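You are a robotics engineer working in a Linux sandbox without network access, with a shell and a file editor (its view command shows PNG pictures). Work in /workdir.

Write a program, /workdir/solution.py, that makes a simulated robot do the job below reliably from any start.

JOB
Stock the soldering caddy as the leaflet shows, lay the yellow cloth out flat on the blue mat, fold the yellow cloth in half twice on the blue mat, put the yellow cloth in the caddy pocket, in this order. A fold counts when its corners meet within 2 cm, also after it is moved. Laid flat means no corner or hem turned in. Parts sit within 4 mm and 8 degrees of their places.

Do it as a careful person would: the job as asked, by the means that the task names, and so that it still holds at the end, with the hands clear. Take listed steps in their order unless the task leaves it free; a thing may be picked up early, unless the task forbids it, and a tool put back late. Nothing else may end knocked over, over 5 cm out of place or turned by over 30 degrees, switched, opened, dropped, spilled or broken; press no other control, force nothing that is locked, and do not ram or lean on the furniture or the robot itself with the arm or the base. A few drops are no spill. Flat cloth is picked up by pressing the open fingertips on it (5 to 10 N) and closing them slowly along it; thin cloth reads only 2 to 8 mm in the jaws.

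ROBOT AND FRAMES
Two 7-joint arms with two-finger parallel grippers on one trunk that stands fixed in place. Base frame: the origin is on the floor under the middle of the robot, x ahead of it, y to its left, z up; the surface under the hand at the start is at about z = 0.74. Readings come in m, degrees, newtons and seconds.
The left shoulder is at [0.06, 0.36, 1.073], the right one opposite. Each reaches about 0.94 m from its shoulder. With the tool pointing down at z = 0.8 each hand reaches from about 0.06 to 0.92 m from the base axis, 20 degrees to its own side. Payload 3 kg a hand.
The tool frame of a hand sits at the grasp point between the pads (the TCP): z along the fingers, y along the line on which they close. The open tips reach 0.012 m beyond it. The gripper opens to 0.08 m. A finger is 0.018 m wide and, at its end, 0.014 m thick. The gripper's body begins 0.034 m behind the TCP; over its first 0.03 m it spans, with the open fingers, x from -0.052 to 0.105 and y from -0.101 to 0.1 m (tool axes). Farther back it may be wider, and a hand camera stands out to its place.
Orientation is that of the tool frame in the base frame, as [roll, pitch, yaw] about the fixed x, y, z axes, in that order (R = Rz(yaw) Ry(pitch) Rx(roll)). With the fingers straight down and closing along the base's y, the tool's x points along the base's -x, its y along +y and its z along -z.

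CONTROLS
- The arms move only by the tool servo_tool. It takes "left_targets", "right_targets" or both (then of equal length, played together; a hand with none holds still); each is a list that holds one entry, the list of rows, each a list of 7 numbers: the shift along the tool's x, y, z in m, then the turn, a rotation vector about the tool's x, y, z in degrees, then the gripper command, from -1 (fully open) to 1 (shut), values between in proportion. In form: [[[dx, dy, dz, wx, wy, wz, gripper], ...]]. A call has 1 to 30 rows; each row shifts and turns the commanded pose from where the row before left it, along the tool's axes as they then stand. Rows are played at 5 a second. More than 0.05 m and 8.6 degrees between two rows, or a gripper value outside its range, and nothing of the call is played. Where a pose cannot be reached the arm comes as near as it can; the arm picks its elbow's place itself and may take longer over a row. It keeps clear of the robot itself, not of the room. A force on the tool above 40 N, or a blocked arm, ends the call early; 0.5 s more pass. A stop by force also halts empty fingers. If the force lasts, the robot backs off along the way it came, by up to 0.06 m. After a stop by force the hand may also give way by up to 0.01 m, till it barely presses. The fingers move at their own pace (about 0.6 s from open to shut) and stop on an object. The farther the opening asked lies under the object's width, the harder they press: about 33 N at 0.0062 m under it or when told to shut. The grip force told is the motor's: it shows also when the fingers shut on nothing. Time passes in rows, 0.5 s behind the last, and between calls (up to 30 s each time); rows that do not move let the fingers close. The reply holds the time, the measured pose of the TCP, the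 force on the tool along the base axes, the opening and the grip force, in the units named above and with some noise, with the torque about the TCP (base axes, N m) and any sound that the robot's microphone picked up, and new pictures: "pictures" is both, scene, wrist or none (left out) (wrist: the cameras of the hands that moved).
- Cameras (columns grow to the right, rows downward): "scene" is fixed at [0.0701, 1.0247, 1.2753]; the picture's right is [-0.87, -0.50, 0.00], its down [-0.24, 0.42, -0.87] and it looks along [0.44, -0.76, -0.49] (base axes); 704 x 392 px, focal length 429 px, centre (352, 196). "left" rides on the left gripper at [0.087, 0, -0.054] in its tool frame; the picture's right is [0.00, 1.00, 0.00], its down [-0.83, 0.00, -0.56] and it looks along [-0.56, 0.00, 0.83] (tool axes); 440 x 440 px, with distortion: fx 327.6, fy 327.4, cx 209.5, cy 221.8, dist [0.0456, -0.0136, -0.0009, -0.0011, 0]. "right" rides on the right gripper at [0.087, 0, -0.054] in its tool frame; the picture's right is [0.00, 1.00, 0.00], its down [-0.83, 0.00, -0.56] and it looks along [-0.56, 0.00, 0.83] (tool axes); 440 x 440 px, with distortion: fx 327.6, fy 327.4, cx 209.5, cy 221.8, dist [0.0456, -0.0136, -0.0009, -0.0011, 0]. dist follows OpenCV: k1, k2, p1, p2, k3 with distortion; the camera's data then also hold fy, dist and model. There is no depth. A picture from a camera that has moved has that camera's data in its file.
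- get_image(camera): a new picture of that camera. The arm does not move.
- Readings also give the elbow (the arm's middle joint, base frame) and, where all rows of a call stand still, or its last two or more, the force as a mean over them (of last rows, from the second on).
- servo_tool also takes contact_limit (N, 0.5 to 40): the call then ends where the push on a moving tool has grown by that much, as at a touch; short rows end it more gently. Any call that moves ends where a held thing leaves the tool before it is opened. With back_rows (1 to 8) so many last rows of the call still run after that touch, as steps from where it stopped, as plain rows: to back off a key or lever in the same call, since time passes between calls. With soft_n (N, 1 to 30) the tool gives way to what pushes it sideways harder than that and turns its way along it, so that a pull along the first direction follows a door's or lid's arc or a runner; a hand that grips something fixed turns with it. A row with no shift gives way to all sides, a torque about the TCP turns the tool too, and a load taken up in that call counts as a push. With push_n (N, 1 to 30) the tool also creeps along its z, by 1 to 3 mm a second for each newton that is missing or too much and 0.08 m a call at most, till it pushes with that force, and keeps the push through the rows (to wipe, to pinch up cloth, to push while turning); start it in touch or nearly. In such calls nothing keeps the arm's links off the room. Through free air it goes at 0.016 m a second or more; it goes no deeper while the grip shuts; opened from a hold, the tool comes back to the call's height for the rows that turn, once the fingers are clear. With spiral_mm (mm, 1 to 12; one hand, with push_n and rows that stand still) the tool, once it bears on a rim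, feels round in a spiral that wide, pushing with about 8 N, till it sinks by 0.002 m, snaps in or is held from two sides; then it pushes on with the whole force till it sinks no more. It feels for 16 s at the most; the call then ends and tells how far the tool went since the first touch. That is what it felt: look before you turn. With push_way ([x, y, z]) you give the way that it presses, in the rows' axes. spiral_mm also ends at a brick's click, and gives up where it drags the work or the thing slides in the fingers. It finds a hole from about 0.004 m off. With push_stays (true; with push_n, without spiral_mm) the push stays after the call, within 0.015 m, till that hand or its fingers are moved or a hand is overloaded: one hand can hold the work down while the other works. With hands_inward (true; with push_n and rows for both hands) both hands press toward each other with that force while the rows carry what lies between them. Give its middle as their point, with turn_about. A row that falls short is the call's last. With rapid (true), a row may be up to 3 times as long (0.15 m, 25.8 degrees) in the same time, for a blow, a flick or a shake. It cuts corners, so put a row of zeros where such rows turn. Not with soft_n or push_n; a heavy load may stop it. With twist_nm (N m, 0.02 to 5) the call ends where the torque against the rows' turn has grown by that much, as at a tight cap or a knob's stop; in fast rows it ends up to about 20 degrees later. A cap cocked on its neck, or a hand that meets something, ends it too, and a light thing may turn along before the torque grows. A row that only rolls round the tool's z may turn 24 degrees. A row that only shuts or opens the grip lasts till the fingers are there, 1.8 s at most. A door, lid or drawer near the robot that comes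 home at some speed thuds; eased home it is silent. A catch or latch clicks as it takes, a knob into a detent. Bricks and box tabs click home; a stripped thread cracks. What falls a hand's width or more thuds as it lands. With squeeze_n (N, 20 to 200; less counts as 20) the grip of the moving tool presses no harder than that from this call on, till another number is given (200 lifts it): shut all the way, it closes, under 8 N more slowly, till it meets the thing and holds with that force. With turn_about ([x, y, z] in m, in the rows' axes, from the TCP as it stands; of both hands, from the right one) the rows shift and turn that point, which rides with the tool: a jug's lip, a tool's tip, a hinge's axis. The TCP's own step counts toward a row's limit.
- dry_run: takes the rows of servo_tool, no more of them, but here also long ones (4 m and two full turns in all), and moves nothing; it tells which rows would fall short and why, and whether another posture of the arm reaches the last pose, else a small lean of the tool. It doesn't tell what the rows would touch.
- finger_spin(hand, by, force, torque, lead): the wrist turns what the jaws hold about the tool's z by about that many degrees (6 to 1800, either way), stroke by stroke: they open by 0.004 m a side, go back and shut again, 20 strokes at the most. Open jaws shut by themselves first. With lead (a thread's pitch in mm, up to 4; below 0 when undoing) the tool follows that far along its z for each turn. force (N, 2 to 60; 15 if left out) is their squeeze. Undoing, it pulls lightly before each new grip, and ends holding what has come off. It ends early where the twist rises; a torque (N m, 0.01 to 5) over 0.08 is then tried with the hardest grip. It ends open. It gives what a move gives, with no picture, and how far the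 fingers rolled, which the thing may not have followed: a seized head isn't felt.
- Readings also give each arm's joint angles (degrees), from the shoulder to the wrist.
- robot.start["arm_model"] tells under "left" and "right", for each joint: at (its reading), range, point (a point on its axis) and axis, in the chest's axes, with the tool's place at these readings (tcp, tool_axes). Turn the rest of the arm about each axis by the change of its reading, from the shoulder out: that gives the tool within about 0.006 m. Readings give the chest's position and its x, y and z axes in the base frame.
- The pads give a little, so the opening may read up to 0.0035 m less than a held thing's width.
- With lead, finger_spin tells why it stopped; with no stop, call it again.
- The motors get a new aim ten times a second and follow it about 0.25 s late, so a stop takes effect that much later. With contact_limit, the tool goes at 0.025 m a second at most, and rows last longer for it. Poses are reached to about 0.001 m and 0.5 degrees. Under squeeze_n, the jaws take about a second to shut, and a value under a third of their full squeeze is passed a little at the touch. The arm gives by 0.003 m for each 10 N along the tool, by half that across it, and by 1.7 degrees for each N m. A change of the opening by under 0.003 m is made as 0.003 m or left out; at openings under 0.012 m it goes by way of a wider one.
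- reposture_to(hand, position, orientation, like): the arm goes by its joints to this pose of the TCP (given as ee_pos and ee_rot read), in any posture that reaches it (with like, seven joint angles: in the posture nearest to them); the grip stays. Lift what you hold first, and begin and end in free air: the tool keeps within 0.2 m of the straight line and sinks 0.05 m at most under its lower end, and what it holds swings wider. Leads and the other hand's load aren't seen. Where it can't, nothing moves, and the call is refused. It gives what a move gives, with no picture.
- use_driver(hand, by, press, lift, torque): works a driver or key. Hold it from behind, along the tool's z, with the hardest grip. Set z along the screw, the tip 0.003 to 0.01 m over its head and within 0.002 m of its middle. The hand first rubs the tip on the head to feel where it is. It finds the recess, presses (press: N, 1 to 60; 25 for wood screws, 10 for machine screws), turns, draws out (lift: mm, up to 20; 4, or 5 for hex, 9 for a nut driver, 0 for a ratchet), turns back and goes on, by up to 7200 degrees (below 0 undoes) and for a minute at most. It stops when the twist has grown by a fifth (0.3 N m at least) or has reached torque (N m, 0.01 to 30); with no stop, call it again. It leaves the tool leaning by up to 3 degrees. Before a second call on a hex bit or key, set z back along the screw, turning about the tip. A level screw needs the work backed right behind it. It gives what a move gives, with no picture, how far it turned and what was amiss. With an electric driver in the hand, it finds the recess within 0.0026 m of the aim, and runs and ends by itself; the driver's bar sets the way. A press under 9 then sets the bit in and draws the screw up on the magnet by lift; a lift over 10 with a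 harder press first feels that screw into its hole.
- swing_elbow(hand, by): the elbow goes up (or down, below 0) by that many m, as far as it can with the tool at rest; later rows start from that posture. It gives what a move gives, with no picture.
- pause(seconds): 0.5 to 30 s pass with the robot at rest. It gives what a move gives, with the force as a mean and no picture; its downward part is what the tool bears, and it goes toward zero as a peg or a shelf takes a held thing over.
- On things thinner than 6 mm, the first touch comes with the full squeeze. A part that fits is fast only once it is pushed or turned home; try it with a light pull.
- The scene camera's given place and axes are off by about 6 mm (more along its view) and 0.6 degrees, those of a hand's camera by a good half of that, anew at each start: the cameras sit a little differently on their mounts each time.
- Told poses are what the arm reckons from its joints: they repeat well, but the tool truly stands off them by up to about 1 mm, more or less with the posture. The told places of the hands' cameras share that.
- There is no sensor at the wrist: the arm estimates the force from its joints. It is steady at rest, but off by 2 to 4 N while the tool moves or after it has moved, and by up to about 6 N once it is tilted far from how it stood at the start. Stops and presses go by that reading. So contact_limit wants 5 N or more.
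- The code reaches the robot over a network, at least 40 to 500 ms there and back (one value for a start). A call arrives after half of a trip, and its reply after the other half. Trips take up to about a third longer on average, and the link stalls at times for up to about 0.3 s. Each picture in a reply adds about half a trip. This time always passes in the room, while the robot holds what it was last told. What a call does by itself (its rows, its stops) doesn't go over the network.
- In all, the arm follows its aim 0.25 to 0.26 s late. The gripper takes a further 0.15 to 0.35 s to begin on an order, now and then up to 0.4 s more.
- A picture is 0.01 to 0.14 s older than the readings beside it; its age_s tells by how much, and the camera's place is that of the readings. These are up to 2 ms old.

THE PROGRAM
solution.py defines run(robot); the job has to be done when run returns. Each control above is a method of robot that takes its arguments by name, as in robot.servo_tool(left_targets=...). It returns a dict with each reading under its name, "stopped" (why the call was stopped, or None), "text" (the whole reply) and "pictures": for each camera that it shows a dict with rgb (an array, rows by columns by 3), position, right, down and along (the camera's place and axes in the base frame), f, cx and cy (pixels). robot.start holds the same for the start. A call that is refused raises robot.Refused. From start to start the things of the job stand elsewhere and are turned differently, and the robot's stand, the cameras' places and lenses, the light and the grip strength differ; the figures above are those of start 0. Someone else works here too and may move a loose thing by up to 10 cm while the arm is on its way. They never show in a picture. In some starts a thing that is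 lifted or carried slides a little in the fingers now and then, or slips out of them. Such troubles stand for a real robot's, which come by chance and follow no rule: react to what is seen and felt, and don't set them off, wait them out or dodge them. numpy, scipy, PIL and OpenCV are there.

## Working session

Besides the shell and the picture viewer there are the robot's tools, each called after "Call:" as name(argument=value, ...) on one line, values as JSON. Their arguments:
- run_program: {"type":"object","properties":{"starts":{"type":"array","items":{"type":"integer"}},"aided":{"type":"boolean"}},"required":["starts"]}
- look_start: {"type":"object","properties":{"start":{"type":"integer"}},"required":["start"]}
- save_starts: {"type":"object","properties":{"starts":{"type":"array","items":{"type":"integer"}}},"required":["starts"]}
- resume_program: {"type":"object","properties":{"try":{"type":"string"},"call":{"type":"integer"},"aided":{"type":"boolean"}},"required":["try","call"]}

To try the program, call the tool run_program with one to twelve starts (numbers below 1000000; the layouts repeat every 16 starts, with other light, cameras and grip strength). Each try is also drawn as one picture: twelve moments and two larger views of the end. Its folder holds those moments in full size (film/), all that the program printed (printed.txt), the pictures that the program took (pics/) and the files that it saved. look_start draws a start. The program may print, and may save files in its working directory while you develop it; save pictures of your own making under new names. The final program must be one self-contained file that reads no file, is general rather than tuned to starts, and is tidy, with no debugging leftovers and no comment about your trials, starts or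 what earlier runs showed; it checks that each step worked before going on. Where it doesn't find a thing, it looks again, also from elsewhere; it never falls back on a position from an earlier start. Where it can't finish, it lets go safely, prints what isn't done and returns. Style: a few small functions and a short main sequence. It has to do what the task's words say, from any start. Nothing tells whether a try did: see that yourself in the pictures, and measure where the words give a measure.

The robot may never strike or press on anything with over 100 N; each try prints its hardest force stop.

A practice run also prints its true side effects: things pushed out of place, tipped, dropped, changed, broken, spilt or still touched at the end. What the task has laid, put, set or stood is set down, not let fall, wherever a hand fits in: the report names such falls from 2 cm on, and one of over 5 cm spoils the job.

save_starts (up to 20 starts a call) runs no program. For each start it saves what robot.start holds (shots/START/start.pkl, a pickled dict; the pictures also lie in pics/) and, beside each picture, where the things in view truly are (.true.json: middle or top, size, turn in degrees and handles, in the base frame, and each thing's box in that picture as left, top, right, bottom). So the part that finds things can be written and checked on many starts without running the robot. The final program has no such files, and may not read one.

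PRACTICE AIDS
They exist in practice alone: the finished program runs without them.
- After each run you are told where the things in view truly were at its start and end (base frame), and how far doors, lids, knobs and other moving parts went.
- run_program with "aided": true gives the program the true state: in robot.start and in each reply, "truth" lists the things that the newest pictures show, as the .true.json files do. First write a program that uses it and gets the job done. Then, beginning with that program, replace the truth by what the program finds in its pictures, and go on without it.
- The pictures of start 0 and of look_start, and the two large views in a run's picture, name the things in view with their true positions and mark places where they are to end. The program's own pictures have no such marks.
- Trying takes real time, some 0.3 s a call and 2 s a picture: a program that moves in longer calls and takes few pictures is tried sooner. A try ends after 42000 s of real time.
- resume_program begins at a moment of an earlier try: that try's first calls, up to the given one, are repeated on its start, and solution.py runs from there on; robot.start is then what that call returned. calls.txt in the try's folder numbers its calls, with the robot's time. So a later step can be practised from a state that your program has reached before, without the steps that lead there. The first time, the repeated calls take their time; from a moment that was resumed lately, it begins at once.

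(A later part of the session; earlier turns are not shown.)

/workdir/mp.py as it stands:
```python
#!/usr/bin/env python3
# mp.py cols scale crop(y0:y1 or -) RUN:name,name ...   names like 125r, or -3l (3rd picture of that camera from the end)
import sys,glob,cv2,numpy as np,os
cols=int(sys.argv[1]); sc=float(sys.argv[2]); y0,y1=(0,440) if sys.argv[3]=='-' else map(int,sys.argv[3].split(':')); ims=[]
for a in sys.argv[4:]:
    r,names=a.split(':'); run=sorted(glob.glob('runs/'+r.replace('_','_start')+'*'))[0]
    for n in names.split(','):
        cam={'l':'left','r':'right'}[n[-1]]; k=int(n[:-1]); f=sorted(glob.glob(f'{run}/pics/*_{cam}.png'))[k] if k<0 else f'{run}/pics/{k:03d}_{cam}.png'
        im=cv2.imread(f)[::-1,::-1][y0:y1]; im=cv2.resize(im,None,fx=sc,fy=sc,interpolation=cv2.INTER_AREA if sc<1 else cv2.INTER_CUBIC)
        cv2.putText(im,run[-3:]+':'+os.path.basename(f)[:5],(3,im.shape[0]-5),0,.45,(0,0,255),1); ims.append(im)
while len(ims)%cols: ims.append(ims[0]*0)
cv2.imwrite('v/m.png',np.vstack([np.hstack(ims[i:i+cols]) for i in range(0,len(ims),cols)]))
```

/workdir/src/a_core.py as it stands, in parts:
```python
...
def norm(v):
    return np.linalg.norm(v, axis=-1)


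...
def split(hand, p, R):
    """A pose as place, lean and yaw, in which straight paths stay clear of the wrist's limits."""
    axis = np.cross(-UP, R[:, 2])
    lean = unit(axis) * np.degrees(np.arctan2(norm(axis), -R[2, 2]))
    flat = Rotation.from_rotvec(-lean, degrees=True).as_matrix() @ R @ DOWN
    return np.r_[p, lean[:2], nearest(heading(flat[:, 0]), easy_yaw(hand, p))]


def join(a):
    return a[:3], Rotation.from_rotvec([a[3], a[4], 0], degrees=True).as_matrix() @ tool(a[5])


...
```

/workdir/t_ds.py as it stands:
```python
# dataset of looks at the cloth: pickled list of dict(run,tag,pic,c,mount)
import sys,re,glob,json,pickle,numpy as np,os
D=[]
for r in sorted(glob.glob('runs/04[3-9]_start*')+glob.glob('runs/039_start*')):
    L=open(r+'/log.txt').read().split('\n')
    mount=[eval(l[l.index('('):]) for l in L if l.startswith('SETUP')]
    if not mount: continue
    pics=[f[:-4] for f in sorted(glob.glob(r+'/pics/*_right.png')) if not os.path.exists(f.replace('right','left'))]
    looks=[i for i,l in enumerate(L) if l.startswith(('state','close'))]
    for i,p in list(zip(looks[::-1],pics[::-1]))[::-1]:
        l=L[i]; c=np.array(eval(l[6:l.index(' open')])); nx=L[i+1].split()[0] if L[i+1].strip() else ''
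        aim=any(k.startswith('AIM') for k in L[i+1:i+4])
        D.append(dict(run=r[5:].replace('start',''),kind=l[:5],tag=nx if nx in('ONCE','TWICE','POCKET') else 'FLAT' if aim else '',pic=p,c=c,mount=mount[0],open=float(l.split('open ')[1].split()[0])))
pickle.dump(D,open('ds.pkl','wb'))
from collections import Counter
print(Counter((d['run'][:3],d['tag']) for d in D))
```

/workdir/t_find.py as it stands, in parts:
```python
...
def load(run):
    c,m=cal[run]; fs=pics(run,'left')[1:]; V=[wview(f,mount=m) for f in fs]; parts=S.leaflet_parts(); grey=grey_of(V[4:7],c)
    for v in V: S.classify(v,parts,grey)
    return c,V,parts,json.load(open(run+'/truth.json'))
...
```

```bash
cd /workdir && cat > t_flat2.py <<'EOF'
import pickle,numpy as np
from numpy.linalg import norm
R=pickle.load(open('flat.pkl','rb'))
def unit(v): return v/norm(v)
def tips(ring,c):
    return np.array([ring[np.argmax(ring@unit(unit(c[i]-c[i-1])+unit(c[i]-c[(i+1)%4])))] for i in range(4)])
def sides(p): return norm(p-np.roll(p,-1,0),axis=1)
def dent(ring,c):
    d=[]
    for i in range(4):
        e=unit(c[(i+1)%4]-c[i]); n=np.array([e[1],-e[0]]); n*=np.sign((c.mean(0)-c[i])@n); d.append((ring-c[i])@n)
    return np.min(d,0).max()
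for r in R:
    t,c,ring=r['t'],r['c'],r['ring']; p=tips(ring,c)
    r['s']=sides(t).min(); r['z']=t[:,2].max()-.74; r['sxy']=sides(t[:,:2]).min()
    r['f']=dict(flaw=r['flaw'],tipside=.295-sides(p).min(),cside=.295-sides(c).min(),miss=max(norm(ring-k,axis=1).min() for k in c),area=(1-r['area'])*.2,dent=dent(ring,c))
if __name__=='__main__':
    good=np.array([r['s']>=.2835 and r['z']<.016 for r in R]); print(good.sum(),len(R))
    F={k:np.array([r['f'][k] for r in R]) for k in R[0]['f']}
    F['mix']=np.max([F['tipside'],F['miss']*1.3,F['area']*2.5,F['dent']*.8],0)
    F['sum']=(F['tipside']+F['miss']+F['area']*2+F['dent']*.5)/2
    for k,f in F.items():
        o=np.argsort(f); print(k.ljust(8),'corr %.2f'%np.corrcoef(f,[r['s'] for r in R])[0,1],' '.join('%d:%d(%.1f)'%(n,good[o[:n]].sum(),f[o[n]]*1000) for n in(15,25,35,50,65,80,100)))
    o=np.argsort(F['sum'])
    for i in o[:70]:
        r=R[i]; print(r['run'],r['pic'],r['tag'][:1] or '-','s%d z'%(r['s']*1000),((r['t'][:,2]-.74)*1000).round().astype(int),*['%s %.1f'%(k[:3],F[k][i]*1000) for k in F if k not in('mix',)],'' if good[i] else 'BAD')
EOF
python3 t_flat2.py
```

```text
35 235
flaw     corr -0.67 15:10(4.6) 25:15(5.6) 35:18(6.6) 50:19(7.5) 65:21(8.3) 80:22(9.4) 100:26(10.6)
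tipside  corr -0.77 15:8(6.3) 25:13(7.7) 35:16(8.7) 50:22(11.6) 65:25(13.1) 80:31(14.0) 100:33(15.6)
cside    corr -0.67 15:7(0.5) 25:10(0.9) 35:13(1.4) 50:20(2.1) 65:21(3.2) 80:26(4.0) 100:29(5.2)
miss     corr -0.48 15:8(4.2) 25:11(4.7) 35:15(5.6) 50:17(6.4) 65:19(7.3) 80:21(8.0) 100:22(9.1)
area     corr -0.60 15:8(0.3) 25:11(0.6) 35:14(1.2) 50:20(1.7) 65:24(2.3) 80:26(2.9) 100:30(3.8)
dent     corr -0.44 15:9(4.1) 25:12(4.7) 35:15(5.3) 50:18(5.9) 65:20(6.4) 80:21(6.9) 100:21(7.9)
mix      corr -0.74 15:10(7.3) 25:14(8.7) 35:17(11.4) 50:20(13.6) 65:26(15.3) 80:27(16.9) 100:29(18.6)
sum      corr -0.78 15:10(8.1) 25:13(10.0) 35:18(12.0) 50:20(14.3) 65:27(16.8) 80:30(19.0) 100:31(20.2)
044_733 304 F s292 z [4 4 3 1] fla 3.5 tip 3.0 csi -2.3 mis 3.9 are -1.9 den 2.6 sum 2.2 
044_733 536 F s283 z [10  9 26 11] fla 4.0 tip 1.2 csi 0.2 mis 4.2 are -1.2 den 4.8 sum 2.7 BAD
044_733 293 - s291 z [6 4 3 6] fla 3.5 tip 3.2 csi 1.4 mis 3.4 are -0.7 den 2.2 sum 3.2 
044_732 389 F s292 z [4 1 5 6] fla 3.9 tip 3.6 csi -0.1 mis 3.0 are -0.5 den 3.3 sum 3.6 
044_720 369 F s284 z [ 9 13  1  5] fla 3.4 tip 2.4 csi -0.3 mis 5.8 are -1.2 den 4.1 sum 3.9 
044_732 378 - s291 z [11  1  5 13] fla 4.6 tip 5.2 csi 1.7 mis 3.0 are 0.5 den 2.6 sum 5.3 
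044_733 526 - s280 z [14  8 25 14] fla 4.6 tip 2.7 csi 0.6 mis 4.3 are 0.4 den 7.3 sum 5.7 BAD
039_641 566 - s282 z [15  4 10 13] fla 3.1 tip 6.7 csi 3.4 mis 2.7 are 0.7 den 2.3 sum 6.0 BAD
044_724 632 F s282 z [ 3 18 12  7] fla 7.6 tip 5.3 csi -1.4 mis 8.8 are -2.0 den 5.8 sum 6.5 BAD
044_720 358 - s281 z [12 13  1 13] fla 3.9 tip 4.7 csi 1.4 mis 5.9 are 0.6 den 3.9 sum 6.9 BAD
043_707 287 F s285 z [14  6  1  6] fla 2.5 tip 6.7 csi 2.0 mis 3.1 are 0.9 den 4.8 sum 7.0 
043_697 197 F s288 z [10  1  1 12] fla 5.2 tip 2.8 csi 2.2 mis 4.8 are 1.2 den 8.3 sum 7.0 
044_734 259 F s291 z [7 1 1 1] fla 4.5 tip 6.9 csi 3.2 mis 3.0 are 1.8 den 2.8 sum 7.5 
039_650 356 - s289 z [14  1  1 12] fla 5.2 tip 6.5 csi 0.5 mis 4.5 are 1.2 den 3.1 sum 7.5 
039_650 346 - s289 z [14  1  1 12] fla 5.2 tip 6.8 csi 0.5 mis 4.6 are 1.2 den 2.9 sum 7.6 
039_641 558 - s282 z [15  4 10 13] fla 6.3 tip 6.3 csi 3.1 mis 6.7 are 0.5 den 4.3 sum 8.1 BAD
043_697 184 - s286 z [13  1  1 17] fla 5.2 tip 6.1 csi 1.0 mis 4.7 are 1.4 den 5.4 sum 8.1 BAD
043_701 237 - s287 z [13  2  1  1] fla 5.2 tip 6.0 csi 0.1 mis 5.6 are 1.4 den 4.0 sum 8.2 
039_655 563 - s266 z [11  1  1 19] fla 5.9 tip 8.5 csi 1.0 mis 5.8 are 0.1 den 3.7 sum 8.2 BAD
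043_710 313 F s286 z [11  4 13  7] fla 4.2 tip 6.0 csi 4.0 mis 4.6 are 1.5 den 6.1 sum 8.3 
044_721 469 F s282 z [ 9  1 19  5] fla 5.4 tip 8.0 csi 4.5 mis 5.8 are 0.3 den 4.8 sum 8.4 BAD
043_698 336 - s285 z [17  1  1  4] fla 3.2 tip 5.7 csi 2.7 mis 4.1 are 2.4 den 5.7 sum 8.8 BAD
043_690 172 - s280 z [ 3  5  2 21] fla 6.6 tip 6.9 csi 2.7 mis 6.0 are 0.9 den 5.8 sum 8.8 BAD
044_734 248 - s285 z [13  1  1 12] fla 4.1 tip 8.1 csi 3.7 mis 3.0 are 3.3 den 2.2 sum 9.4 
044_721 458 - s285 z [18  1 18  2] fla 5.3 tip 7.5 csi 5.1 mis 5.1 are 2.3 den 4.2 sum 9.6 BAD
039_640 393 - s266 z [ 7  5  4 14] fla 3.5 tip 8.7 csi 2.2 mis 3.4 are 2.8 den 4.8 sum 10.0 BAD
039_643 574 - s279 z [14 15 21  6] fla 5.8 tip 6.3 csi 1.6 mis 9.6 are 0.7 den 6.3 sum 10.2 BAD
043_701 228 - s287 z [13  2  1  1] fla 8.1 tip 7.4 csi 0.7 mis 7.4 are 1.8 den 4.7 sum 10.4 
043_698 149 F s288 z [6 1 1 7] fla 5.2 tip 7.7 csi 5.0 mis 5.2 are 2.7 den 5.4 sum 10.6 
044_721 603 F s283 z [ 1  7  1 14] fla 8.6 tip 8.9 csi 4.6 mis 6.8 are 1.7 den 4.3 sum 10.6 
043_710 301 - s284 z [16  5 12 11] fla 7.3 tip 7.0 csi 2.4 mis 6.9 are 2.2 den 6.7 sum 10.8 BAD
044_728 653 F s288 z [ 1  3  3 12] fla 6.4 tip 9.3 csi -0.7 mis 10.3 are -0.6 den 6.6 sum 10.9 
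044_724 621 - s277 z [16 18 12 15] fla 6.5 tip 9.4 csi 1.2 mis 8.2 are 0.2 den 7.8 sum 10.9 BAD
043_697 341 - s286 z [ 1  1 12  1] fla 3.8 tip 9.1 csi 4.0 mis 3.5 are 3.5 den 4.9 sum 11.0 
044_722 445 - s278 z [14 10 15 12] fla 6.4 tip 12.4 csi 4.8 mis 6.9 are 1.2 den 4.6 sum 12.0 BAD
044_731 399 - s281 z [10  8 12 15] fla 7.2 tip 8.1 csi 2.8 mis 6.4 are 3.3 den 5.9 sum 12.0 BAD
043_707 274 - s279 z [20  6  1 13] fla 5.6 tip 8.5 csi 3.3 mis 8.6 are 2.1 den 5.7 sum 12.1 BAD
039_642 612 - s279 z [12  7  1 12] fla 6.0 tip 11.7 csi 0.9 mis 8.2 are 0.9 den 6.8 sum 12.6 BAD
044_720 349 - s276 z [12  9  1 13] fla 8.9 tip 8.7 csi 1.3 mis 10.9 are 1.0 den 8.1 sum 12.8 BAD
039_655 547 - s262 z [11  1  1 18] fla 8.6 tip 12.9 csi 1.4 mis 8.4 are 0.8 den 6.0 sum 12.9 BAD
039_653 775 - s281 z [10 11 11  5] fla 7.4 tip 8.0 csi 2.8 mis 6.8 are 3.8 den 6.9 sum 12.9 BAD
043_698 136 - s283 z [15  1  1 15] fla 7.8 tip 8.4 csi 4.6 mis 5.5 are 4.7 den 5.6 sum 13.0 BAD
043_688 151 - s282 z [ 1 11 10 13] fla 5.0 tip 11.3 csi 4.5 mis 3.5 are 4.6 den 4.8 sum 13.2 BAD
044_722 456 F s281 z [ 5 10 15  7] fla 7.4 tip 15.3 csi -0.5 mis 8.8 are -0.5 den 6.5 sum 13.2 BAD
044_728 642 - s278 z [10  2  3 20] fla 9.4 tip 11.1 csi 1.1 mis 10.1 are 0.6 den 8.9 sum 13.5 BAD
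044_722 391 - s288 z [ 8  1 11  3] fla 11.9 tip 13.7 csi -1.2 mis 11.7 are -1.2 den 8.8 sum 13.7 
043_705 194 F s284 z [ 4  1  1 10] fla 5.6 tip 11.5 csi 4.0 mis 6.9 are 3.4 den 5.2 sum 13.9 
039_642 601 - s279 z [14  7  1 12] fla 10.3 tip 11.1 csi 1.4 mis 10.3 are 1.7 den 7.1 sum 14.2 BAD
044_721 589 - s276 z [ 1  8  1 19] fla 8.6 tip 14.0 csi 4.9 mis 6.5 are 2.9 den 4.3 sum 14.2 BAD
043_698 349 F s282 z [8 1 1 1] fla 7.1 tip 15.6 csi 6.1 mis 6.0 are 2.4 den 4.4 sum 14.3 BAD
039_641 538 - s280 z [8 1 6 1] fla 9.2 tip 12.6 csi 0.3 mis 12.4 are -0.4 den 8.6 sum 14.3 BAD
043_715 351 - s279 z [12 11  1  9] fla 9.6 tip 13.0 csi 5.5 mis 7.3 are 2.6 den 6.1 sum 14.3 BAD
039_653 767 - s281 z [10 11 11  5] fla 8.2 tip 8.6 csi 2.8 mis 8.6 are 4.1 den 6.8 sum 14.4 BAD
044_729 424 - s277 z [13  1  1 21] fla 7.1 tip 9.2 csi 4.6 mis 7.5 are 4.9 den 4.7 sum 14.4 BAD
044_722 371 - s288 z [12  1 11  3] fla 10.2 tip 13.1 csi 1.8 mis 11.2 are 0.3 den 7.9 sum 14.4 
039_641 526 - s280 z [8 1 6 1] fla 8.7 tip 14.0 csi 0.7 mis 12.1 are -0.4 den 8.3 sum 14.7 BAD
044_722 704 - s286 z [14  6  7  6] fla 11.0 tip 13.6 csi 1.2 mis 9.8 are 0.6 den 10.1 sum 14.9 
044_722 363 - s288 z [12  1 11  3] fla 9.9 tip 15.2 csi 1.5 mis 11.0 are -0.1 den 8.1 sum 15.0 
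044_722 712 - s286 z [14  6  7  6] fla 11.7 tip 14.5 csi 1.9 mis 10.2 are 0.7 den 9.6 sum 15.5 
043_688 317 - s287 z [7 1 1 8] fla 7.4 tip 10.9 csi 9.5 mis 4.7 are 6.7 den 5.3 sum 15.8 
044_731 410 F s280 z [ 3  8 13  5] fla 8.8 tip 14.7 csi 1.4 mis 9.0 are 1.7 den 9.7 sum 15.9 BAD
043_692 168 - s282 z [ 1  3  1 14] fla 6.7 tip 12.9 csi 8.8 mis 4.3 are 6.0 den 7.3 sum 16.4 BAD
044_726 476 - s284 z [2 5 1 7] fla 9.4 tip 13.4 csi -0.3 mis 13.4 are 0.5 den 10.5 sum 16.6 
044_722 411 - s269 z [1 1 1 1] fla 7.8 tip 14.0 csi 6.7 mis 7.1 are 3.9 den 8.7 sum 16.6 BAD
043_692 242 - s285 z [ 1 12  6 14] fla 7.9 tip 8.3 csi 6.4 mis 9.3 are 4.9 den 12.1 sum 16.7 
043_692 331 - s268 z [ 1 15 15  3] fla 7.1 tip 15.9 csi 4.2 mis 8.4 are 3.2 den 6.1 sum 16.8 BAD
043_698 315 - s278 z [ 8  1  9 10] fla 11.3 tip 16.4 csi 7.5 mis 7.0 are 3.9 den 5.8 sum 17.0 BAD
043_715 363 F s282 z [ 1 10  1  7] fla 8.0 tip 12.6 csi 3.4 mis 7.9 are 4.5 den 10.3 sum 17.3 BAD
039_642 433 - s284 z [8 1 1 1] fla 6.5 tip 12.7 csi 5.3 mis 7.6 are 5.7 den 6.1 sum 17.4 
043_690 185 F s281 z [ 1  5  2 13] fla 7.6 tip 15.3 csi 14.2 mis 5.5 are 5.4 den 6.9 sum 17.5 BAD
```

```bash
cd /workdir && cat > t_flat3.py <<'EOF'
from t_flat2 import *
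def tri(a,p,b,q):
    A=np.zeros((3,3)); y=np.zeros(3)
    for o,t in((a,p),(b,q)):
        d=unit(np.r_[t,.742]-o); M=np.eye(3)-np.outer(d,d); A+=M; y+=M@o
    return np.linalg.solve(A,y)
E=[]
for r in R:
    if 'at2' not in r: continue
    p,q=tips(r['ring'],r['c']),tips(r['ring2'],r['c'])
    z=np.array([tri(r['at'],a,r['at2'],b)[2] for a,b in zip(p,q)])-.74
    E.append(np.c_[(r['t'][:,2]-.74),z]*1000)
E=np.array(E)
for k,n in enumerate('NL FL FR NR'.split()):
    e=E[:,k]; print(n,'corr %.2f'%np.corrcoef(e.T)[0,1],*['%d-%d: %.1f±%.1f (%d)'%(a,b,np.median(e[m,1]),e[m,1].std(),m.sum()) for a,b in((0,3),(3,9),(9,16),(16,40)) for m in[(e[:,0]>=a)&(e[:,0]<b)] if m.sum()])
EOF
python3 t_flat3.py
```

```text
NL corr 0.72 0-3: 4.3±4.3 (28) 3-9: 7.0±2.3 (15) 9-16: 12.2±3.7 (27) 16-40: 17.5±4.8 (10)
FL corr 0.42 0-3: 2.9±6.1 (40) 3-9: 7.9±15.0 (21) 9-16: 16.3±22.1 (16) 16-40: 16.6±4.3 (3)
FR corr 0.50 0-3: -0.6±11.4 (44) 3-9: 4.6±5.9 (11) 9-16: 8.4±4.6 (20) 16-40: 15.6±3.5 (5)
NR corr 0.48 0-3: 8.0±6.8 (13) 3-9: 7.7±10.4 (14) 9-16: 13.2±5.0 (43) 16-40: 15.8±4.5 (10)
```

```bash
cd /workdir && python3 t_track2.py 043 688 690 692 695 697 698 701 703 | grep -v -E 'carried|stack|down|comb'; grep -n -A22 'def even_out' src/f_cloth_043.py; grep -n -A14 'def pull' src/f_cloth_043.py; ./lc.sh 043 690 697 698 701| grep -o 'lacks.*' | cut -c1-150
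```

```text
688 [9 1 1 3]
   regrip   u[97,99,-99,-89]    v[81,81,-81,-79]    z[7,6,3,4]         
690 [ 1  5  2 13]
690 [ 1 10  1  4]
   regrip   u[127,129,-129,-121] v[26,32,-32,-36]    z[8,1,4,8]         
692 [ 1  1  6 13]
692 [ 1 15 15  6]
697 [10  1  1 12]
   regrip   u[121,118,-118,-110] v[49,54,-54,-61]    z[16,2,2,14]       
   hanging  u[35,14,-14,-34]    v[-26,-5,5,-19]     z[8,0,0,13]        
   pull     u[41,16,-16,-34]    v[-24,-6,6,-17]     z[7,-1,1,14]       
   pull     u[43,16,-16,-30]    v[-25,-6,6,-17]     z[7,-1,1,13]       
   pull     u[41,16,-16,-31]    v[-27,-7,7,-19]     z[7,-1,1,12]       
   pull     u[35,15,-15,-27]    v[-27,-7,7,-19]     z[5,-1,1,10]       
   pull     u[36,17,-17,-26]    v[-27,-8,8,-19]     z[5,-1,1,10]       
   pull     u[33,15,-15,-25]    v[-27,-9,9,-19]     z[4,-1,1,9]        
   pull     u[36,15,-15,-20]    v[-27,-11,11,-17]   z[6,-2,2,8]        
   pull     u[34,14,-14,-22]    v[-29,-12,12,-18]   z[6,-2,2,8]        
   pull     u[32,14,-14,-18]    v[-28,-12,12,-16]   z[4,-1,1,7]        
   pull     u[25,12,-12,-18]    v[-27,-13,13,-17]   z[2,-2,2,4]        
   hanging  u[30,12,-12,-20]    v[-28,-13,13,-17]   z[4,-2,2,4]        
   draped   u[3,4,-4,-11]       v[-17,-10,10,-15]   z[14,4,1,1]        
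   TWICE    u[3,4,-4,-11]       v[-17,-10,10,-15]   z[14,4,1,1]        
   POCKET   u[-12,0,0,0]        v[-16,-4,4,-36]     z[22,17,15,15]     
698 [6 1 1 7]
   regrip   u[116,119,-119,-109] v[56,56,-56,-53]    z[7,6,1,14]        
   hanging  u[22,14,-14,-59]    v[-18,-10,10,-14]   z[5,8,-8,15]       
   pull     u[31,16,-16,-60]    v[-21,-9,9,-16]     z[4,8,-8,16]       
   pull     u[29,16,-16,-57]    v[-22,-10,10,-15]   z[4,8,-8,14]       
   pull     u[30,15,-15,-49]    v[-20,-13,13,-11]   z[3,7,-7,13]       
   pull     u[31,14,-14,-49]    v[-20,-13,13,-14]   z[4,6,-6,12]       
   pull     u[29,12,-12,-42]    v[-19,-15,15,-14]   z[2,6,-6,8]        
   pull     u[29,11,-11,-38]    v[-17,-15,15,-16]   z[2,6,-6,6]        
   pull     u[28,10,-10,-33]    v[-16,-17,17,-15]   z[2,5,-5,3]        
   pull     u[25,8,-8,-25]      v[-18,-16,16,-18]   z[2,4,-4,0]        
   pull     u[24,9,-9,-25]      v[-17,-12,12,-26]   z[1,5,-5,-2]       
   pull     u[24,8,-8,-24]      v[-17,-12,12,-26]   z[1,5,-5,-2]       
   pull     u[21,3,-3,-26]      v[-21,-10,10,-27]   z[0,4,-4,-2]       
   pull     u[19,5,-5,-25]      v[-22,-10,10,-28]   z[-2,4,-4,-2]      
   hanging  u[20,4,-4,-25]      v[-23,-10,10,-27]   z[-2,4,-4,-1]      
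   draped   u[11,-6,6,-4]       v[-24,-4,4,-25]     z[8,10,8,1]        
   TWICE    u[12,-6,6,-6]       v[-24,-4,4,-24]     z[6,10,9,1]        
   TWICE    u[14,-4,4,-11]      v[-32,-4,4,-22]     z[4,10,10,1]       
698 [8 1 1 1]
   regrip   u[118,122,-122,-115] v[52,58,-58,-59]    z[10,5,6,6]        
   hanging  u[37,22,-22,-23]    v[0,2,-2,-1]        z[16,0,0,12]       
   pull     u[26,17,-17,-24]    v[-2,1,-1,-2]       z[14,1,-1,12]      
   pull     u[34,13,-13,-27]    v[-2,-3,3,-3]       z[14,2,-2,12]      
   pull     u[38,15,-15,-15]    v[-1,-3,3,-12]      z[16,2,-2,8]       
   pull     u[34,14,-14,-11]    v[-3,-5,5,-7]       z[12,1,-1,9]       
   pull     u[30,16,-16,-11]    v[-4,-5,5,-8]       z[12,2,-2,8]       
   pull     u[28,15,-15,-11]    v[-6,-7,7,-8]       z[12,2,-2,10]      
   pull     u[30,17,-17,-8]     v[-6,-8,8,-8]       z[11,1,-1,9]       
   pull     u[31,18,-18,-8]     v[-5,-8,8,-8]       z[10,0,0,8]        
   hanging  u[30,18,-18,-7]     v[-5,-8,8,-8]       z[10,0,0,8]        
   draped   u[-1,1,-1,-18]      v[-4,-2,2,-11]      z[13,5,1,1]        
   TWICE    u[0,2,-2,-17]       v[-5,-2,2,-10]      z[13,5,1,1]        
   POCKET   u[-13,0,0,-20]      v[0,0,0,-4]         z[29,20,15,15]     
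701 [7 1 1 1]
   regrip   u[116,128,-128,-116] v[58,64,-64,-54]    z[10,5,9,4]        
703 [11  1  3  1]
   regrip   u[117,123,-123,-119] v[46,50,-50,-52]    z[17,11,3,4]       
   hanging  u[11,19,-19,-18]    v[-3,3,-3,-6]       z[17,4,-4,13]      
   pull     u[11,17,-17,-18]    v[-3,4,-4,-8]       z[17,4,-4,12]      
   pull     u[10,18,-18,-20]    v[-10,4,-4,-10]     z[12,3,-3,10]      
   pull     u[8,17,-17,-20]     v[-10,4,-4,-11]     z[10,2,-2,8]       
   pull     u[5,13,-13,-23]     v[-11,4,-4,-23]     z[10,2,-2,4]       
   pull     u[5,14,-14,-30]     v[-10,4,-4,-22]     z[8,2,-2,4]        
   pull     u[6,14,-14,-31]     v[-12,5,-5,-24]     z[5,2,-2,4]        
   pull     u[6,14,-14,-33]     v[-14,5,-5,-25]     z[2,2,-2,4]        
   pull     u[14,14,-14,-31]    v[-16,6,-6,-27]     z[0,2,-2,2]        
   hanging  u[13,14,-14,-31]    v[-16,6,-6,-25]     z[0,2,-2,2]        
   draped   u[2,4,-4,-37]       v[-14,8,-8,-16]     z[20,12,1,3]       
   TWICE    u[1,4,-4,-36]       v[-15,8,-8,-16]     z[20,13,1,3]       
   POCKET   u[-10,0,0,-16]      v[-10,4,-4,-10]     z[30,33,15,15]     
151:def even_out(rig, grip, slid):
152-    """Takes the ridge anew where the pads meet only its outer layer, and pulls that back over the inner one."""
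153-    (p, R), inward = rig.pose("left"), np.r_[grip.inward, 0]
154-    rig.play({"left": [(p + inward * 0.014 * s + UP * 0.0015, R, opening) for s, opening in
155-                       ((0, 0.013), (0, 0.013), (0, 0.013), (0.5, 0.013), (1, 0.013), (1, 0.013), (1, 0), (1, 0), (1, 0), (1, 0), (1, 0))]}, squeeze_n=20, pictures=PICS)
156-    say(rig, "regripped"); gaps("regrip")  #DEV
157-
158-
159-def gather(rig, grips):
160-    """Presses the open fingers on the cloth and shuts them slowly."""
161-    hands, least = [g.hand for g in grips], 0.01 + THICK * grips[-1].layers
162-    for attempt in range(3):
163-        wide = min(grips[0].wide, max(rig.width(hand) for hand in hands))
164-        openings = np.r_[[wide] * 6, np.arange(wide - 0.0045, least + 0.001, -0.0045), [least] * 2]
165-        shifts = (wide - np.r_[wide, wide, openings[:-2]]) / 2
166-        stop = rig.play({g.hand: [(rig.pose(g.hand)[0] + np.r_[unit(g.end - g.start), 0] * s, rig.pose(g.hand)[1], opening)
167-                                  for s, opening in zip(shifts, openings)] for g in grips}, push_n=7, squeeze_n=200)
168-        if not stop or max(rig.width(hand) for hand in hands) < 0.02:
169-            break
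170-    rig.play({hand: [(*raised(rig.pose(hand), 0.001), 0)] * 4 for hand in hands})
171-
172-
173-def pinch_up(rig, grips):
lacks-2 !force w2.5/2.3 FAILED
lacks7 lacks0 w4.8/2.0 T101-112 TWICE gaps [13,16,19,22,26,31] z [1,1,14,4] folded? [3.3,14,0.4,6.9] missing [7,11,1,5] 1.061 short w3.1/3.7 stack gap
lacks7 lacks4 lacks1 w3.8/2.7 T098-107 TWICE gaps [13,19,22,28,29,31] z [9,10,6,1] folded? [3.5,12,1.9,13.2] missing [10,8,1,4] 1.074 w2.4/3.0 FAILED 
lacks0 w4.1/5.4 T105-113 TWICE gaps [7,9,14,19,20,21] z [1,1,5,13] folded? [2.8,9.6,-0.2,5.7] missing [8,7,5,10] 1.036 w4.6/2.4 stack gaps [7,10,14,20
lacks-2 w1.8/2.2 FAILED
```

```bash
cd /workdir && cat src/a_core.py
```

```text
import itertools

import cv2
import numpy as np
from scipy import ndimage
from scipy.optimize import least_squares
from scipy.spatial import ConvexHull
from scipy.spatial.transform import Rotation

HANDS = ("left", "right")
SHOULDER = {"left": np.array([0.06, 0.36, 1.073]), "right": np.array([0.06, -0.36, 1.073])}
LENS = np.array([0.087, 0.0, -0.054])
UP = np.array([0.0, 0.0, 1.0])
DOWN = np.diag([-1.0, 1.0, -1.0])
MAT = 0.74


class Unfinished(Exception):
    """The job can't be taken any further."""


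# ---------------------------------------------------------------- geometry

def unit(v):
    return np.asarray(v, float) / max(np.linalg.norm(v), 1e-12)


def norm(v):
    return np.linalg.norm(v, axis=-1)


def turn(axis, degrees):
    return Rotation.from_rotvec(unit(axis) * degrees, degrees=True).as_matrix()


def swing(a, b):
    """The least turn that takes one unit vector to another."""
    return turn(np.cross(a, b), np.degrees(np.arctan2(norm(np.cross(a, b)), a @ b)))


def heading(v):
    return np.degrees(np.arctan2(v[1], v[0]))


def toward(degrees):
    return np.array([np.cos(np.radians(degrees)), np.sin(np.radians(degrees))])


def across(v):
    """The level vector a quarter turn to the left of v."""
    return np.array([-v[1], v[0]])


def nearest(angle, to, period=360):
    return to + (angle - to + period / 2) % period - period / 2


def above(xy, height):
    return np.array([xy[0], xy[1], MAT + height])


def compose(a, b):
    """A pose given in the axes of another; a pose is a place and axes."""
    return a[0] + a[1] @ b[0], a[1] @ b[1]


def inverse(pose):
    return -pose[0] @ pose[1], pose[1].T


def shifted(pose, x):
    return pose[0] + x[:3], Rotation.from_rotvec(x[3:]).as_matrix() @ pose[1]


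def placed(points, pose):
    return pose[0] + points @ pose[1].T


def raised(pose, by):
    return pose[0] + UP * by, pose[1]


def angle_between(R, S):
    return np.degrees(Rotation.from_matrix(S.T @ R).magnitude())


def tool(yaw=0.0, pitch=0.0):
    """Fingers down and turned by yaw; a pitch above 0 swings the tips to the camera's side."""
    return turn(UP, yaw) @ turn([0, 1, 0], pitch) @ DOWN


def leaned(R, way, degrees):
    """R with the fingertips swung toward a level direction."""
    return turn([way[1], -way[0], 0], degrees) @ R


def easy_yaw(hand, p):
    """The yaw at which the last wrist joint is in the middle of its range."""
    return heading(p[:2] - SHOULDER[hand][:2]) + (-45 if hand == "left" else 45)


def reach_left(hand, p, R=DOWN):
    """How far inside the arm's reach a pose lies (below 0: outside)."""
    wrist = p - 0.21 * R[:, 2] - SHOULDER[hand]
    return min(0.718 - np.hypot(norm(wrist[:2]) - 0.088, wrist[2]), norm(wrist[:2]) - 0.315)


def in_reach(hand, p, R):
    """The pose, leaned as little as the arm needs to get there."""
    out = unit(p[:2] - SHOULDER[hand][:2])
    tries = (leaned(R, out, lean) for lean in sorted(range(-40, 42, 2), key=abs))
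    return p, next((S for S in tries if reach_left(hand, p, S) > 0.004), R)


def tip_depth(R, opening):
    """How far the fingertips reach below the TCP."""
    return abs(R[2]) @ [0.009, opening / 2 + 0.014, 0.012]


def box(low, high):
    return np.array(list(itertools.product(*zip(low, high))), float)


def circle(radius, z):
    return np.c_[toward(np.arange(0, 360, 10)).T * radius, np.full(36, z)]


def fingers(opening):
    """The corners of both fingers in the tool's axes."""
    side = [(0, 0.012), (0.014, 0.012), (0.027, -0.016), (0.027, -0.034), (0, -0.034)]
    return np.array([[(x, s * (opening / 2 + y), z) for y, z in side for x in (-0.01, 0.01)] for s in (1, -1)])


PALM = [box((-0.023, -0.102, -0.045), (0.023, 0.102, -0.034)), box((-0.03, -0.102, -0.11), (0.03, 0.102, -0.045)),
        box((-0.052, -0.017, -0.088), (0, 0.017, -0.046)), box((0, -0.016, -0.085), (0.116, 0.016, -0.048)),
        np.r_[circle(0.05, -0.27)[::3], circle(0.05, -0.1)[::3]]]


def forearm(hand, p, R):
    """Where the elbow and the wrist are when the elbow is up."""
    shoulder, z = SHOULDER[hand], R[:, 2]
    top = p - 0.21 * z
    wrist = top - 0.088 * unit(top - shoulder - (top - shoulder) @ z * z)
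    way, far = unit(wrist - shoulder), norm(wrist - shoulder)
    part = (far ** 2 + 0.327 ** 2 - 0.393 ** 2) / (2 * far)
    return shoulder + part * way + np.sqrt(max(0.327 ** 2 - part ** 2, 0)) * unit(UP - way[2] * way), wrist


def wrist_bend(hand, p, R):
    """The angle between forearm and tool; the wrist flails where it is small."""
    elbow, wrist = forearm(hand, p, R)
    return np.degrees(np.arccos(unit(wrist - elbow) @ R[:, 2]))


def arm_balls(hand, p, R):
    """Balls (middles, radii) that cover the forearm and the hand."""
    body = np.array([[0, 0, -0.21], [0, 0, -0.15], [0, 0.07, -0.07], [0, -0.07, -0.07], [-0.02, 0, -0.07], [0.095, 0, -0.067]])
    return np.r_[np.linspace(*forearm(hand, p, R), 7), placed(body, (p, R))], np.array([0.06] * 8 + [0.05, 0.032, 0.032, 0.032, 0.022])


def arms_apart(left, right):
    """The clearance between the arms at two poses."""
    (a, r), (b, s) = arm_balls("left", *left), arm_balls("right", *right)
    return (norm(a[:, None] - b) - r[:, None] - s).min()


# ---------------------------------------------------------------- moving

def split(hand, p, R):
    """A pose as place, lean and yaw, in which straight paths stay clear of the wrist's limits."""
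    axis = np.cross(-UP, R[:, 2])
    lean = unit(axis) * np.degrees(np.arctan2(norm(axis), -R[2, 2]))
    flat = Rotation.from_rotvec(-lean, degrees=True).as_matrix() @ R @ DOWN
    return np.r_[p, lean[:2], nearest(heading(flat[:, 0]), easy_yaw(hand, p))]


def join(a):
    return a[:3], Rotation.from_rotvec([a[3], a[4], 0], degrees=True).as_matrix() @ tool(a[5])


class Rig:
    """The robot, moved by poses in the base frame."""

    def __init__(self, robot):
        self.robot, self.now = robot, robot.start
        self.opening = {hand: min(self.width(hand), 0.08) for hand in HANDS}
        self.mount = {hand: np.zeros(6) for hand in HANDS}
        self.keep_off = lambda p, R: p

    def pose(self, hand):
        angles = self.now[hand + "_ee_rot"]
        return np.array(self.now[hand + "_ee_pos"]), Rotation.from_euler("xyz", angles, degrees=True).as_matrix()

    def width(self, hand):
        return self.now[hand + "_grip_width"]

    def view(self, hand):
        reply = self.robot.get_image(camera=hand)
        note_truth(reply)  #DEV
        p, R = self.pose(hand)
        return View(reply["pictures"][hand], self.mount[hand], p + fingers(self.width(hand)) @ R.T)

    def rows(self, hand, track):
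        (p, R), rows = self.pose(hand), []
        for q, S, opening in track:
            spin = Rotation.from_matrix(R.T @ S).as_rotvec(degrees=True)
            rows.append([float(v) for v in (*R.T @ (q - p), *spin, np.clip(1 - opening / 0.04, -1, 1))])
            p, R = q, S
        return [rows]

    def rows_done(self, tracks):
        """How far a call for both hands got; it ends at a row that falls short."""
        off = sum(np.array([norm(p - self.pose(h)[0]) + angle_between(R, self.pose(h)[1]) / 1000 for p, R, _ in track[:30]])
                  for h, track in tracks.items())
        if off[-1] > 0.012: log("  ENDED", self.now["t"], len(off) - np.argmin(off[::-1]), len(off), off.min())  #DEV
        return len(off) - (np.argmin(off[::-1]) if off[-1] > 0.012 else 0)

    def play(self, tracks, **options):
        """Plays one (place, axes, opening) per row and hand; tells why it was stopped, if it was."""
        for call in range(10):
            if not all(self.is_at(h, *track[0][:2], 0.0499, 8.5) for h, track in tracks.items()):
                bridge = self.steps({h: track[:1] for h, track in tracks.items()}, 0.2)
                tracks = {h: [*bridge[h], *track[1:]] for h, track in tracks.items()}
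                log("  LAG", self.now["t"], len(bridge[next(iter(bridge))]))  #DEV
            self.now = self.robot.servo_tool(**{h + "_targets": self.rows(h, track[:30]) for h, track in tracks.items()}, **options)
            done = self.rows_done(tracks) if len(tracks) > 1 and not self.now["stopped"] and "push_n" not in options else 30
            self.opening.update({h: track[:done][-1][2] for h, track in tracks.items()})
            tracks = {h: track[done:] for h, track in tracks.items()}
            note_truth(self.now)  #DEV
            if self.now["stopped"]: log("  STOP", self.now["t"], self.now["stopped"][:150])  #DEV
            if self.now["stopped"] or not any(tracks.values()):
                break
        return self.now["stopped"]

    def steps(self, ways, speed):
        """Rows through each hand's goals (place, axes or None[, opening]), the hands keeping step."""
        at = {h: np.r_[split(h, *self.pose(h)), self.opening[h]] for h in ways}
        tracks = {h: [] for h in ways}
        for goals in zip(*ways.values()):
            to = {h: np.r_[np.r_[g[0], at[h][3:6]] if g[1] is None else split(h, *g[:2]), g[2] if g[2:] else at[h][6]]
                  for h, g in zip(ways, goals)}
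            steps = max(max(norm((to[h] - at[h])[:3]) * 5 / speed, norm((to[h] - at[h])[3:6]) / 7 - 0.01, 1) for h in ways)
            for s, h in itertools.product(np.linspace(0, 1, int(np.ceil(steps)) + 1)[1:], ways):
                a = at[h] + s * (to[h] - at[h])
                tracks[h].append((*join(a), a[6]))
            at = to
        return tracks

    def tracks(self, ways, speed):
        """The steps through the goals, bent round what is in the way."""
        return self.steps({h: [(self.keep_off(p, R), R, opening) for p, R, opening in track]
                           for h, track in self.steps(ways, speed).items()}, 0.245)

    def move(self, ways, speed=0.2, **options):
        return self.play(self.tracks(ways, speed), **options)

    def is_at(self, hand, p, R, gap=0.003, degrees=1.5):
        q, S = self.pose(hand)
        return norm(q - p) < gap and angle_between(R, S) < degrees

    def go(self, ways, speed=0.24):
        """Moves through free air and makes up for what fell short; tells whether the hands got there."""
        ends = {h: [track[-1]] for h, track in self.tracks(ways, speed).items()}
        for attempt in range(3):
            if self.move(ends if attempt else ways, speed):
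                return False
            if all(self.is_at(h, *ends[h][0][:2]) for h in ends):
                return True
            log("  SHORT", self.now["t"], {h: np.round(split(h, *self.pose(h)) - split(h, *ends[h][0][:2]), 3).tolist() for h in ends})  #DEV
        return False

    def can_reach(self, ways):
        """Whether the arms get through the goals, each other and their own limits counted."""
        tracks = {h: track[(len(track) - 1) % 4::4] for h, track in self.tracks(ways, 0.24).items()}
        try:
            text = self.robot.dry_run(**{h + "_targets": self.rows(h, track[-30:]) for h, track in tracks.items()})["text"]
        except self.robot.Refused as why:
            log("  REFUSED", why)  #DEV
            return False
        if "every row is in reach" not in text: log("  dry", text[:400].replace("\n", " "))  #DEV
        return "every row is in reach" in text

    def unwind(self, hand, goal=None):
        """Brings an elbow that has swung aside back up, or a stuck arm to its goal; the hand must be in free air."""
        angles, (p, R) = self.now[hand + "_joint angles"], goal or self.pose(hand)
        if abs(angles[2]) < 25 and (abs(angles[4]) < 25 or R[2, 2] > -0.95) and self.is_at(hand, p, R, 0.02, 8):
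            return
        side, out = 1 if hand == "right" else -1, heading(p[:2] - SHOULDER[hand][:2])
        like = [side * out, 0, 0, 120, 0, 60, side * (out - split(hand, p, R)[5])]
        try:
            self.now = self.robot.reposture_to(hand=hand, position=p.tolist(), like=[float(a) for a in like],
                                               orientation=Rotation.from_matrix(R).as_euler("xyz", degrees=True).tolist())
            log("  unwind", hand, angles, self.now[hand + "_joint angles"])  #DEV
        except self.robot.Refused as why:
            log("  unwind refused", why)  #DEV
            pass

    def travel(self, hand, p, R):
        """Takes the empty hand to a pose high over the bench, keeping it off its shoulder."""
        here, out = self.pose(hand)[0], self.pose(hand)[0] - SHOULDER[hand]
        clear = here + np.r_[unit(out[:2]) * max(0.42 - norm(out[:2]), 0), max(MAT + 0.16 - here[2], 0)]
        self.go({hand: [(clear, None)] * bool(norm(clear - here) > 0.01) + [(p, R, 0.08)]})
        self.unwind(hand, (p, R))

    def lift(self, hands, height):
        """Takes the hands straight up to at least this height over the mat."""
        self.move({h: [(np.maximum(self.pose(h)[0], [-9, -9, MAT + height]), None)] for h in hands})
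```

```bash
cd /workdir && grep -h -E '^(TWICE|ONCE)' runs/044_start*/log.txt | sed -E 's/ gaps.* top/ top/' | sort | tr '\n' ';'; ./mp.py 4 0.85 - 044_734:285l,285r,289l,289r,290l,290r,302r,303r 044_732:-6r,-5r,-3r,-2r
```

```text
ONCE top 12 open 0.51;ONCE top 12 open 0.55;ONCE top 13 open 0.52;ONCE top 14 open 0.51;ONCE top 14 open 0.52;ONCE top 15 open 0.52;ONCE top 16 open 0.5;ONCE top 16 open 0.51;ONCE top 16 open 0.51;ONCE top 16 open 0.51;ONCE top 17 open 0.5;ONCE top 17 open 0.51;ONCE top 18 open 0.51;ONCE top 20 open 0.51;ONCE top 20 open 0.51;ONCE top 21 open 0.52;ONCE top 9 open 0.51;TWICE top 19 open 0.27;TWICE top 21 open 0.28;TWICE top 22 open 0.26;TWICE top 23 open 0.26;TWICE top 23 open 0.27;TWICE top 23 open 0.29;TWICE top 25 open 0.26;TWICE top 26 open 0.26;TWICE top 26 open 0.26;TWICE top 26 open 0.26;TWICE top 27 open 0.26;TWICE top 28 open 0.27;TWICE top 29 open 0.26;
```

View /workdir/v/m.png

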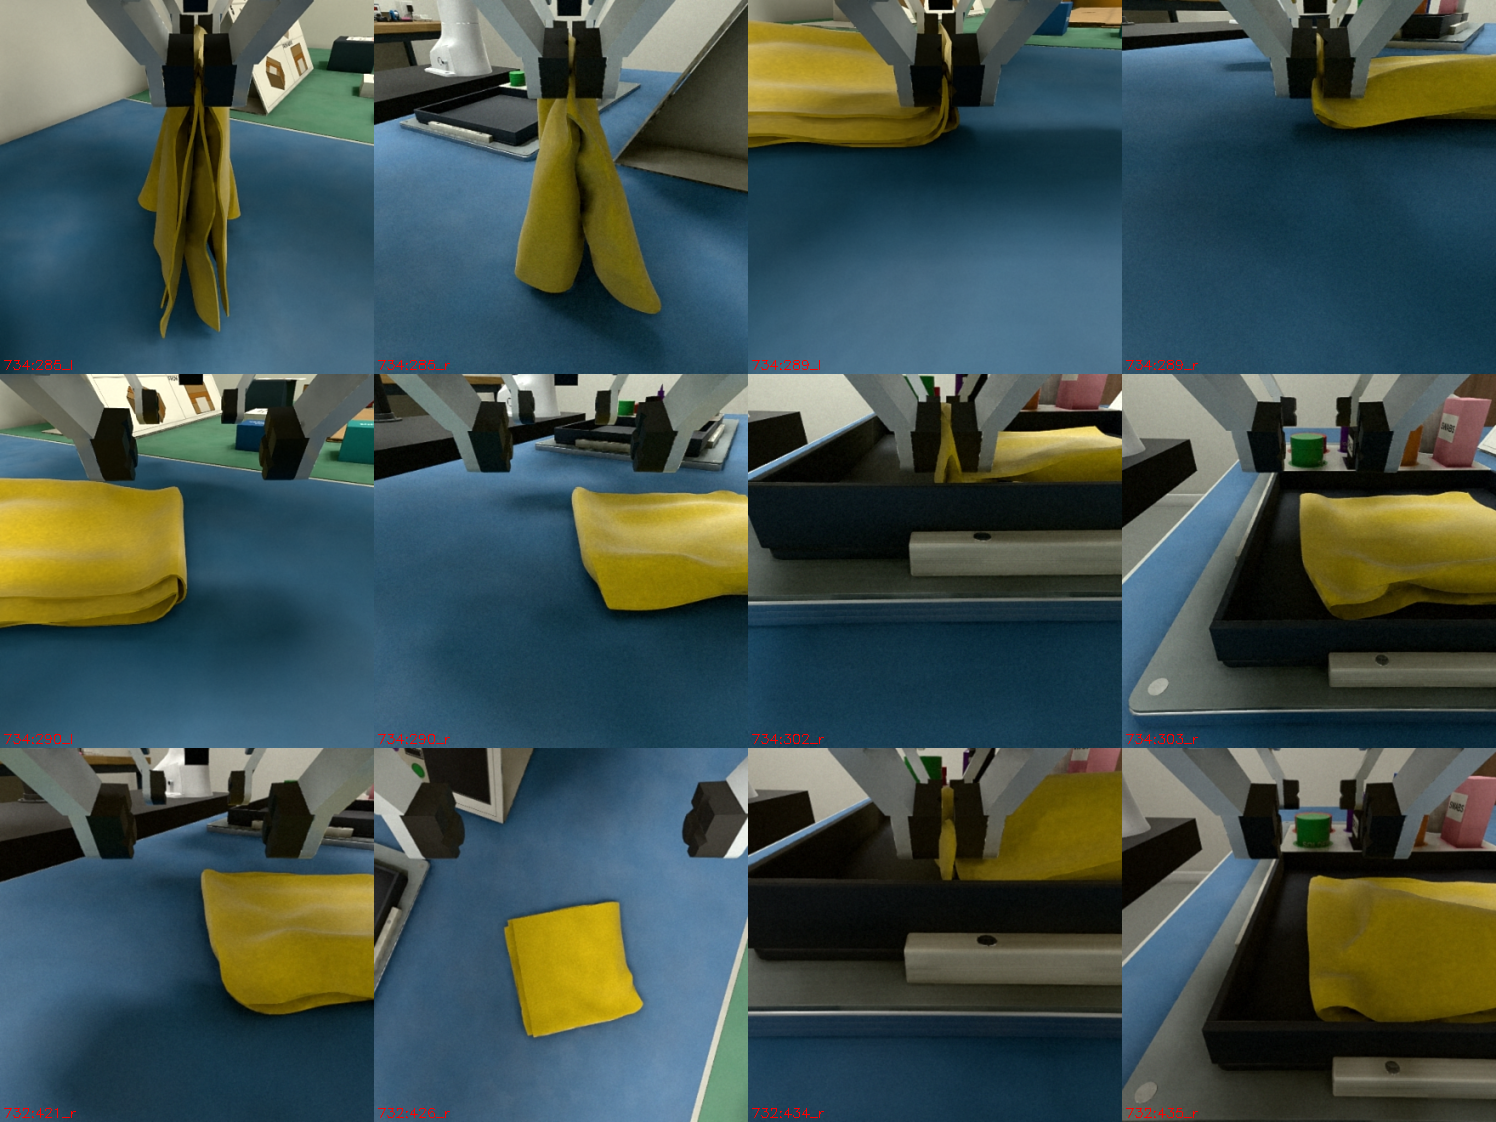

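```bash
cd /workdir
for r in 043_start707 043_start705 044_start733 044_start734 044_start732; do echo $r; grep -E 'pinched (Ridge 1|HemRidge)' runs/$r/log.txt | cut -c1-70; done; ls exp; cat exp/r8.py | head -50
```

```text
043_start707
pinched Ridge 1 stretch [0.19 0.03] t 591.6 real 3015 | l [0.4782, -0.
pinched HemRidge 2 stretch [0.21 0.08] t 645.0 real 3430 | l [0.4328, 
043_start705
pinched Ridge 1 stretch [0.19 0.06] t 373.9 real 1730 | l [0.5636, -0.
pinched HemRidge 2 stretch [0.16 0.12] t 426.3 real 2122 | l [0.4884, 
044_start733
pinched Ridge 1 stretch [0.22 0.06] t 514.7 real 2330 | l [0.5374, -0.
pinched HemRidge 2 stretch [0.22 0.1 ] t 565.6 real 2862 | l [0.4591, 
pinched Ridge 1 stretch [0.22 0.05] t 1034.5 real 6552 | l [0.5366, -0
pinched HemRidge 2 stretch [0.22 0.09] t 1085.5 real 6914 | l [0.4525,
044_start734
pinched Ridge 1 stretch [0.23 0.07] t 441.8 real 1912 | l [0.5501, -0.
pinched HemRidge 2 stretch [0.21 0.07] t 491.0 real 2469 | l [0.4258, 
044_start732
pinched Ridge 1 stretch [0.2  0.04] t 698.5 real 3665 | l [0.4708, -0.
pinched HemRidge 2 stretch [0.21 0.06] t 749.4 real 4182 | l [0.4196, 
a_core_039.py
d_stock_039.py
dbg.py
e1.py
e10.py
e11.py
e12.py
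e13.py
e14.py
e15.py
e16.py
e17.py
e18.py
e19.py
e2.py
e20.py
e21.py
e22.py
e23.py
e24.py
e25.py
e26.py
e27.py
e3.py
e4.py
e5.py
e6.py
e7.py
e8.py
e9.py
e_shape_039.py
r1.py
r2.py
r3.py
r4.py
r5.py
r6.py
r7.py
r8.py
res.py
sol_039.py
sol_040.py
sol_043.py
sol_044.py
SETUP[657]=([0.5354, 0.3046, 0.7719], [0.0005, 0.0027, -0.0028, 0.0004, 0.0038, -0.0037], [-0.0024, 0.0, -0.0041, -0.0052, -0.0066, -0.0017]); MINE=657
def side(rig,shape,u):
    rig.travel('right',*camera_at(above(shape.middle-toward(heading(u)+80)*.3,.3),heading(u)+80,-4)); rig.view('right'); say(rig,'SIDE',['right']); cl('side')
def run(robot):
    rig,bench,terrain=resume(robot); look_at_cloth(rig,bench); terrain=Terrain(bench,bench.solids()); c=bench.corner; rig.keep_off=terrain.keep_off; log("  place [0.27, -0.18] 40.0 x")
    flat,strip,stack=(c+[.235,-.235],toward(2)),(c+[.195,-.205],toward(48)),(c+[.27,-.18],toward(40))
    shape=look_at_cloth(rig,bench,flat[0]); uncurl(rig,shape.corners(flat[1]))
    shape=look_at_cloth(rig,bench,flat[0]); shape.flaw();
    shape=fold_once(rig,terrain,shape.corners(flat[1]),strip)
    if shape and fold_again(rig,terrain,shape,strip[1],stack): log(into_pocket(rig,terrain,stack))
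    say(rig,'END')
```

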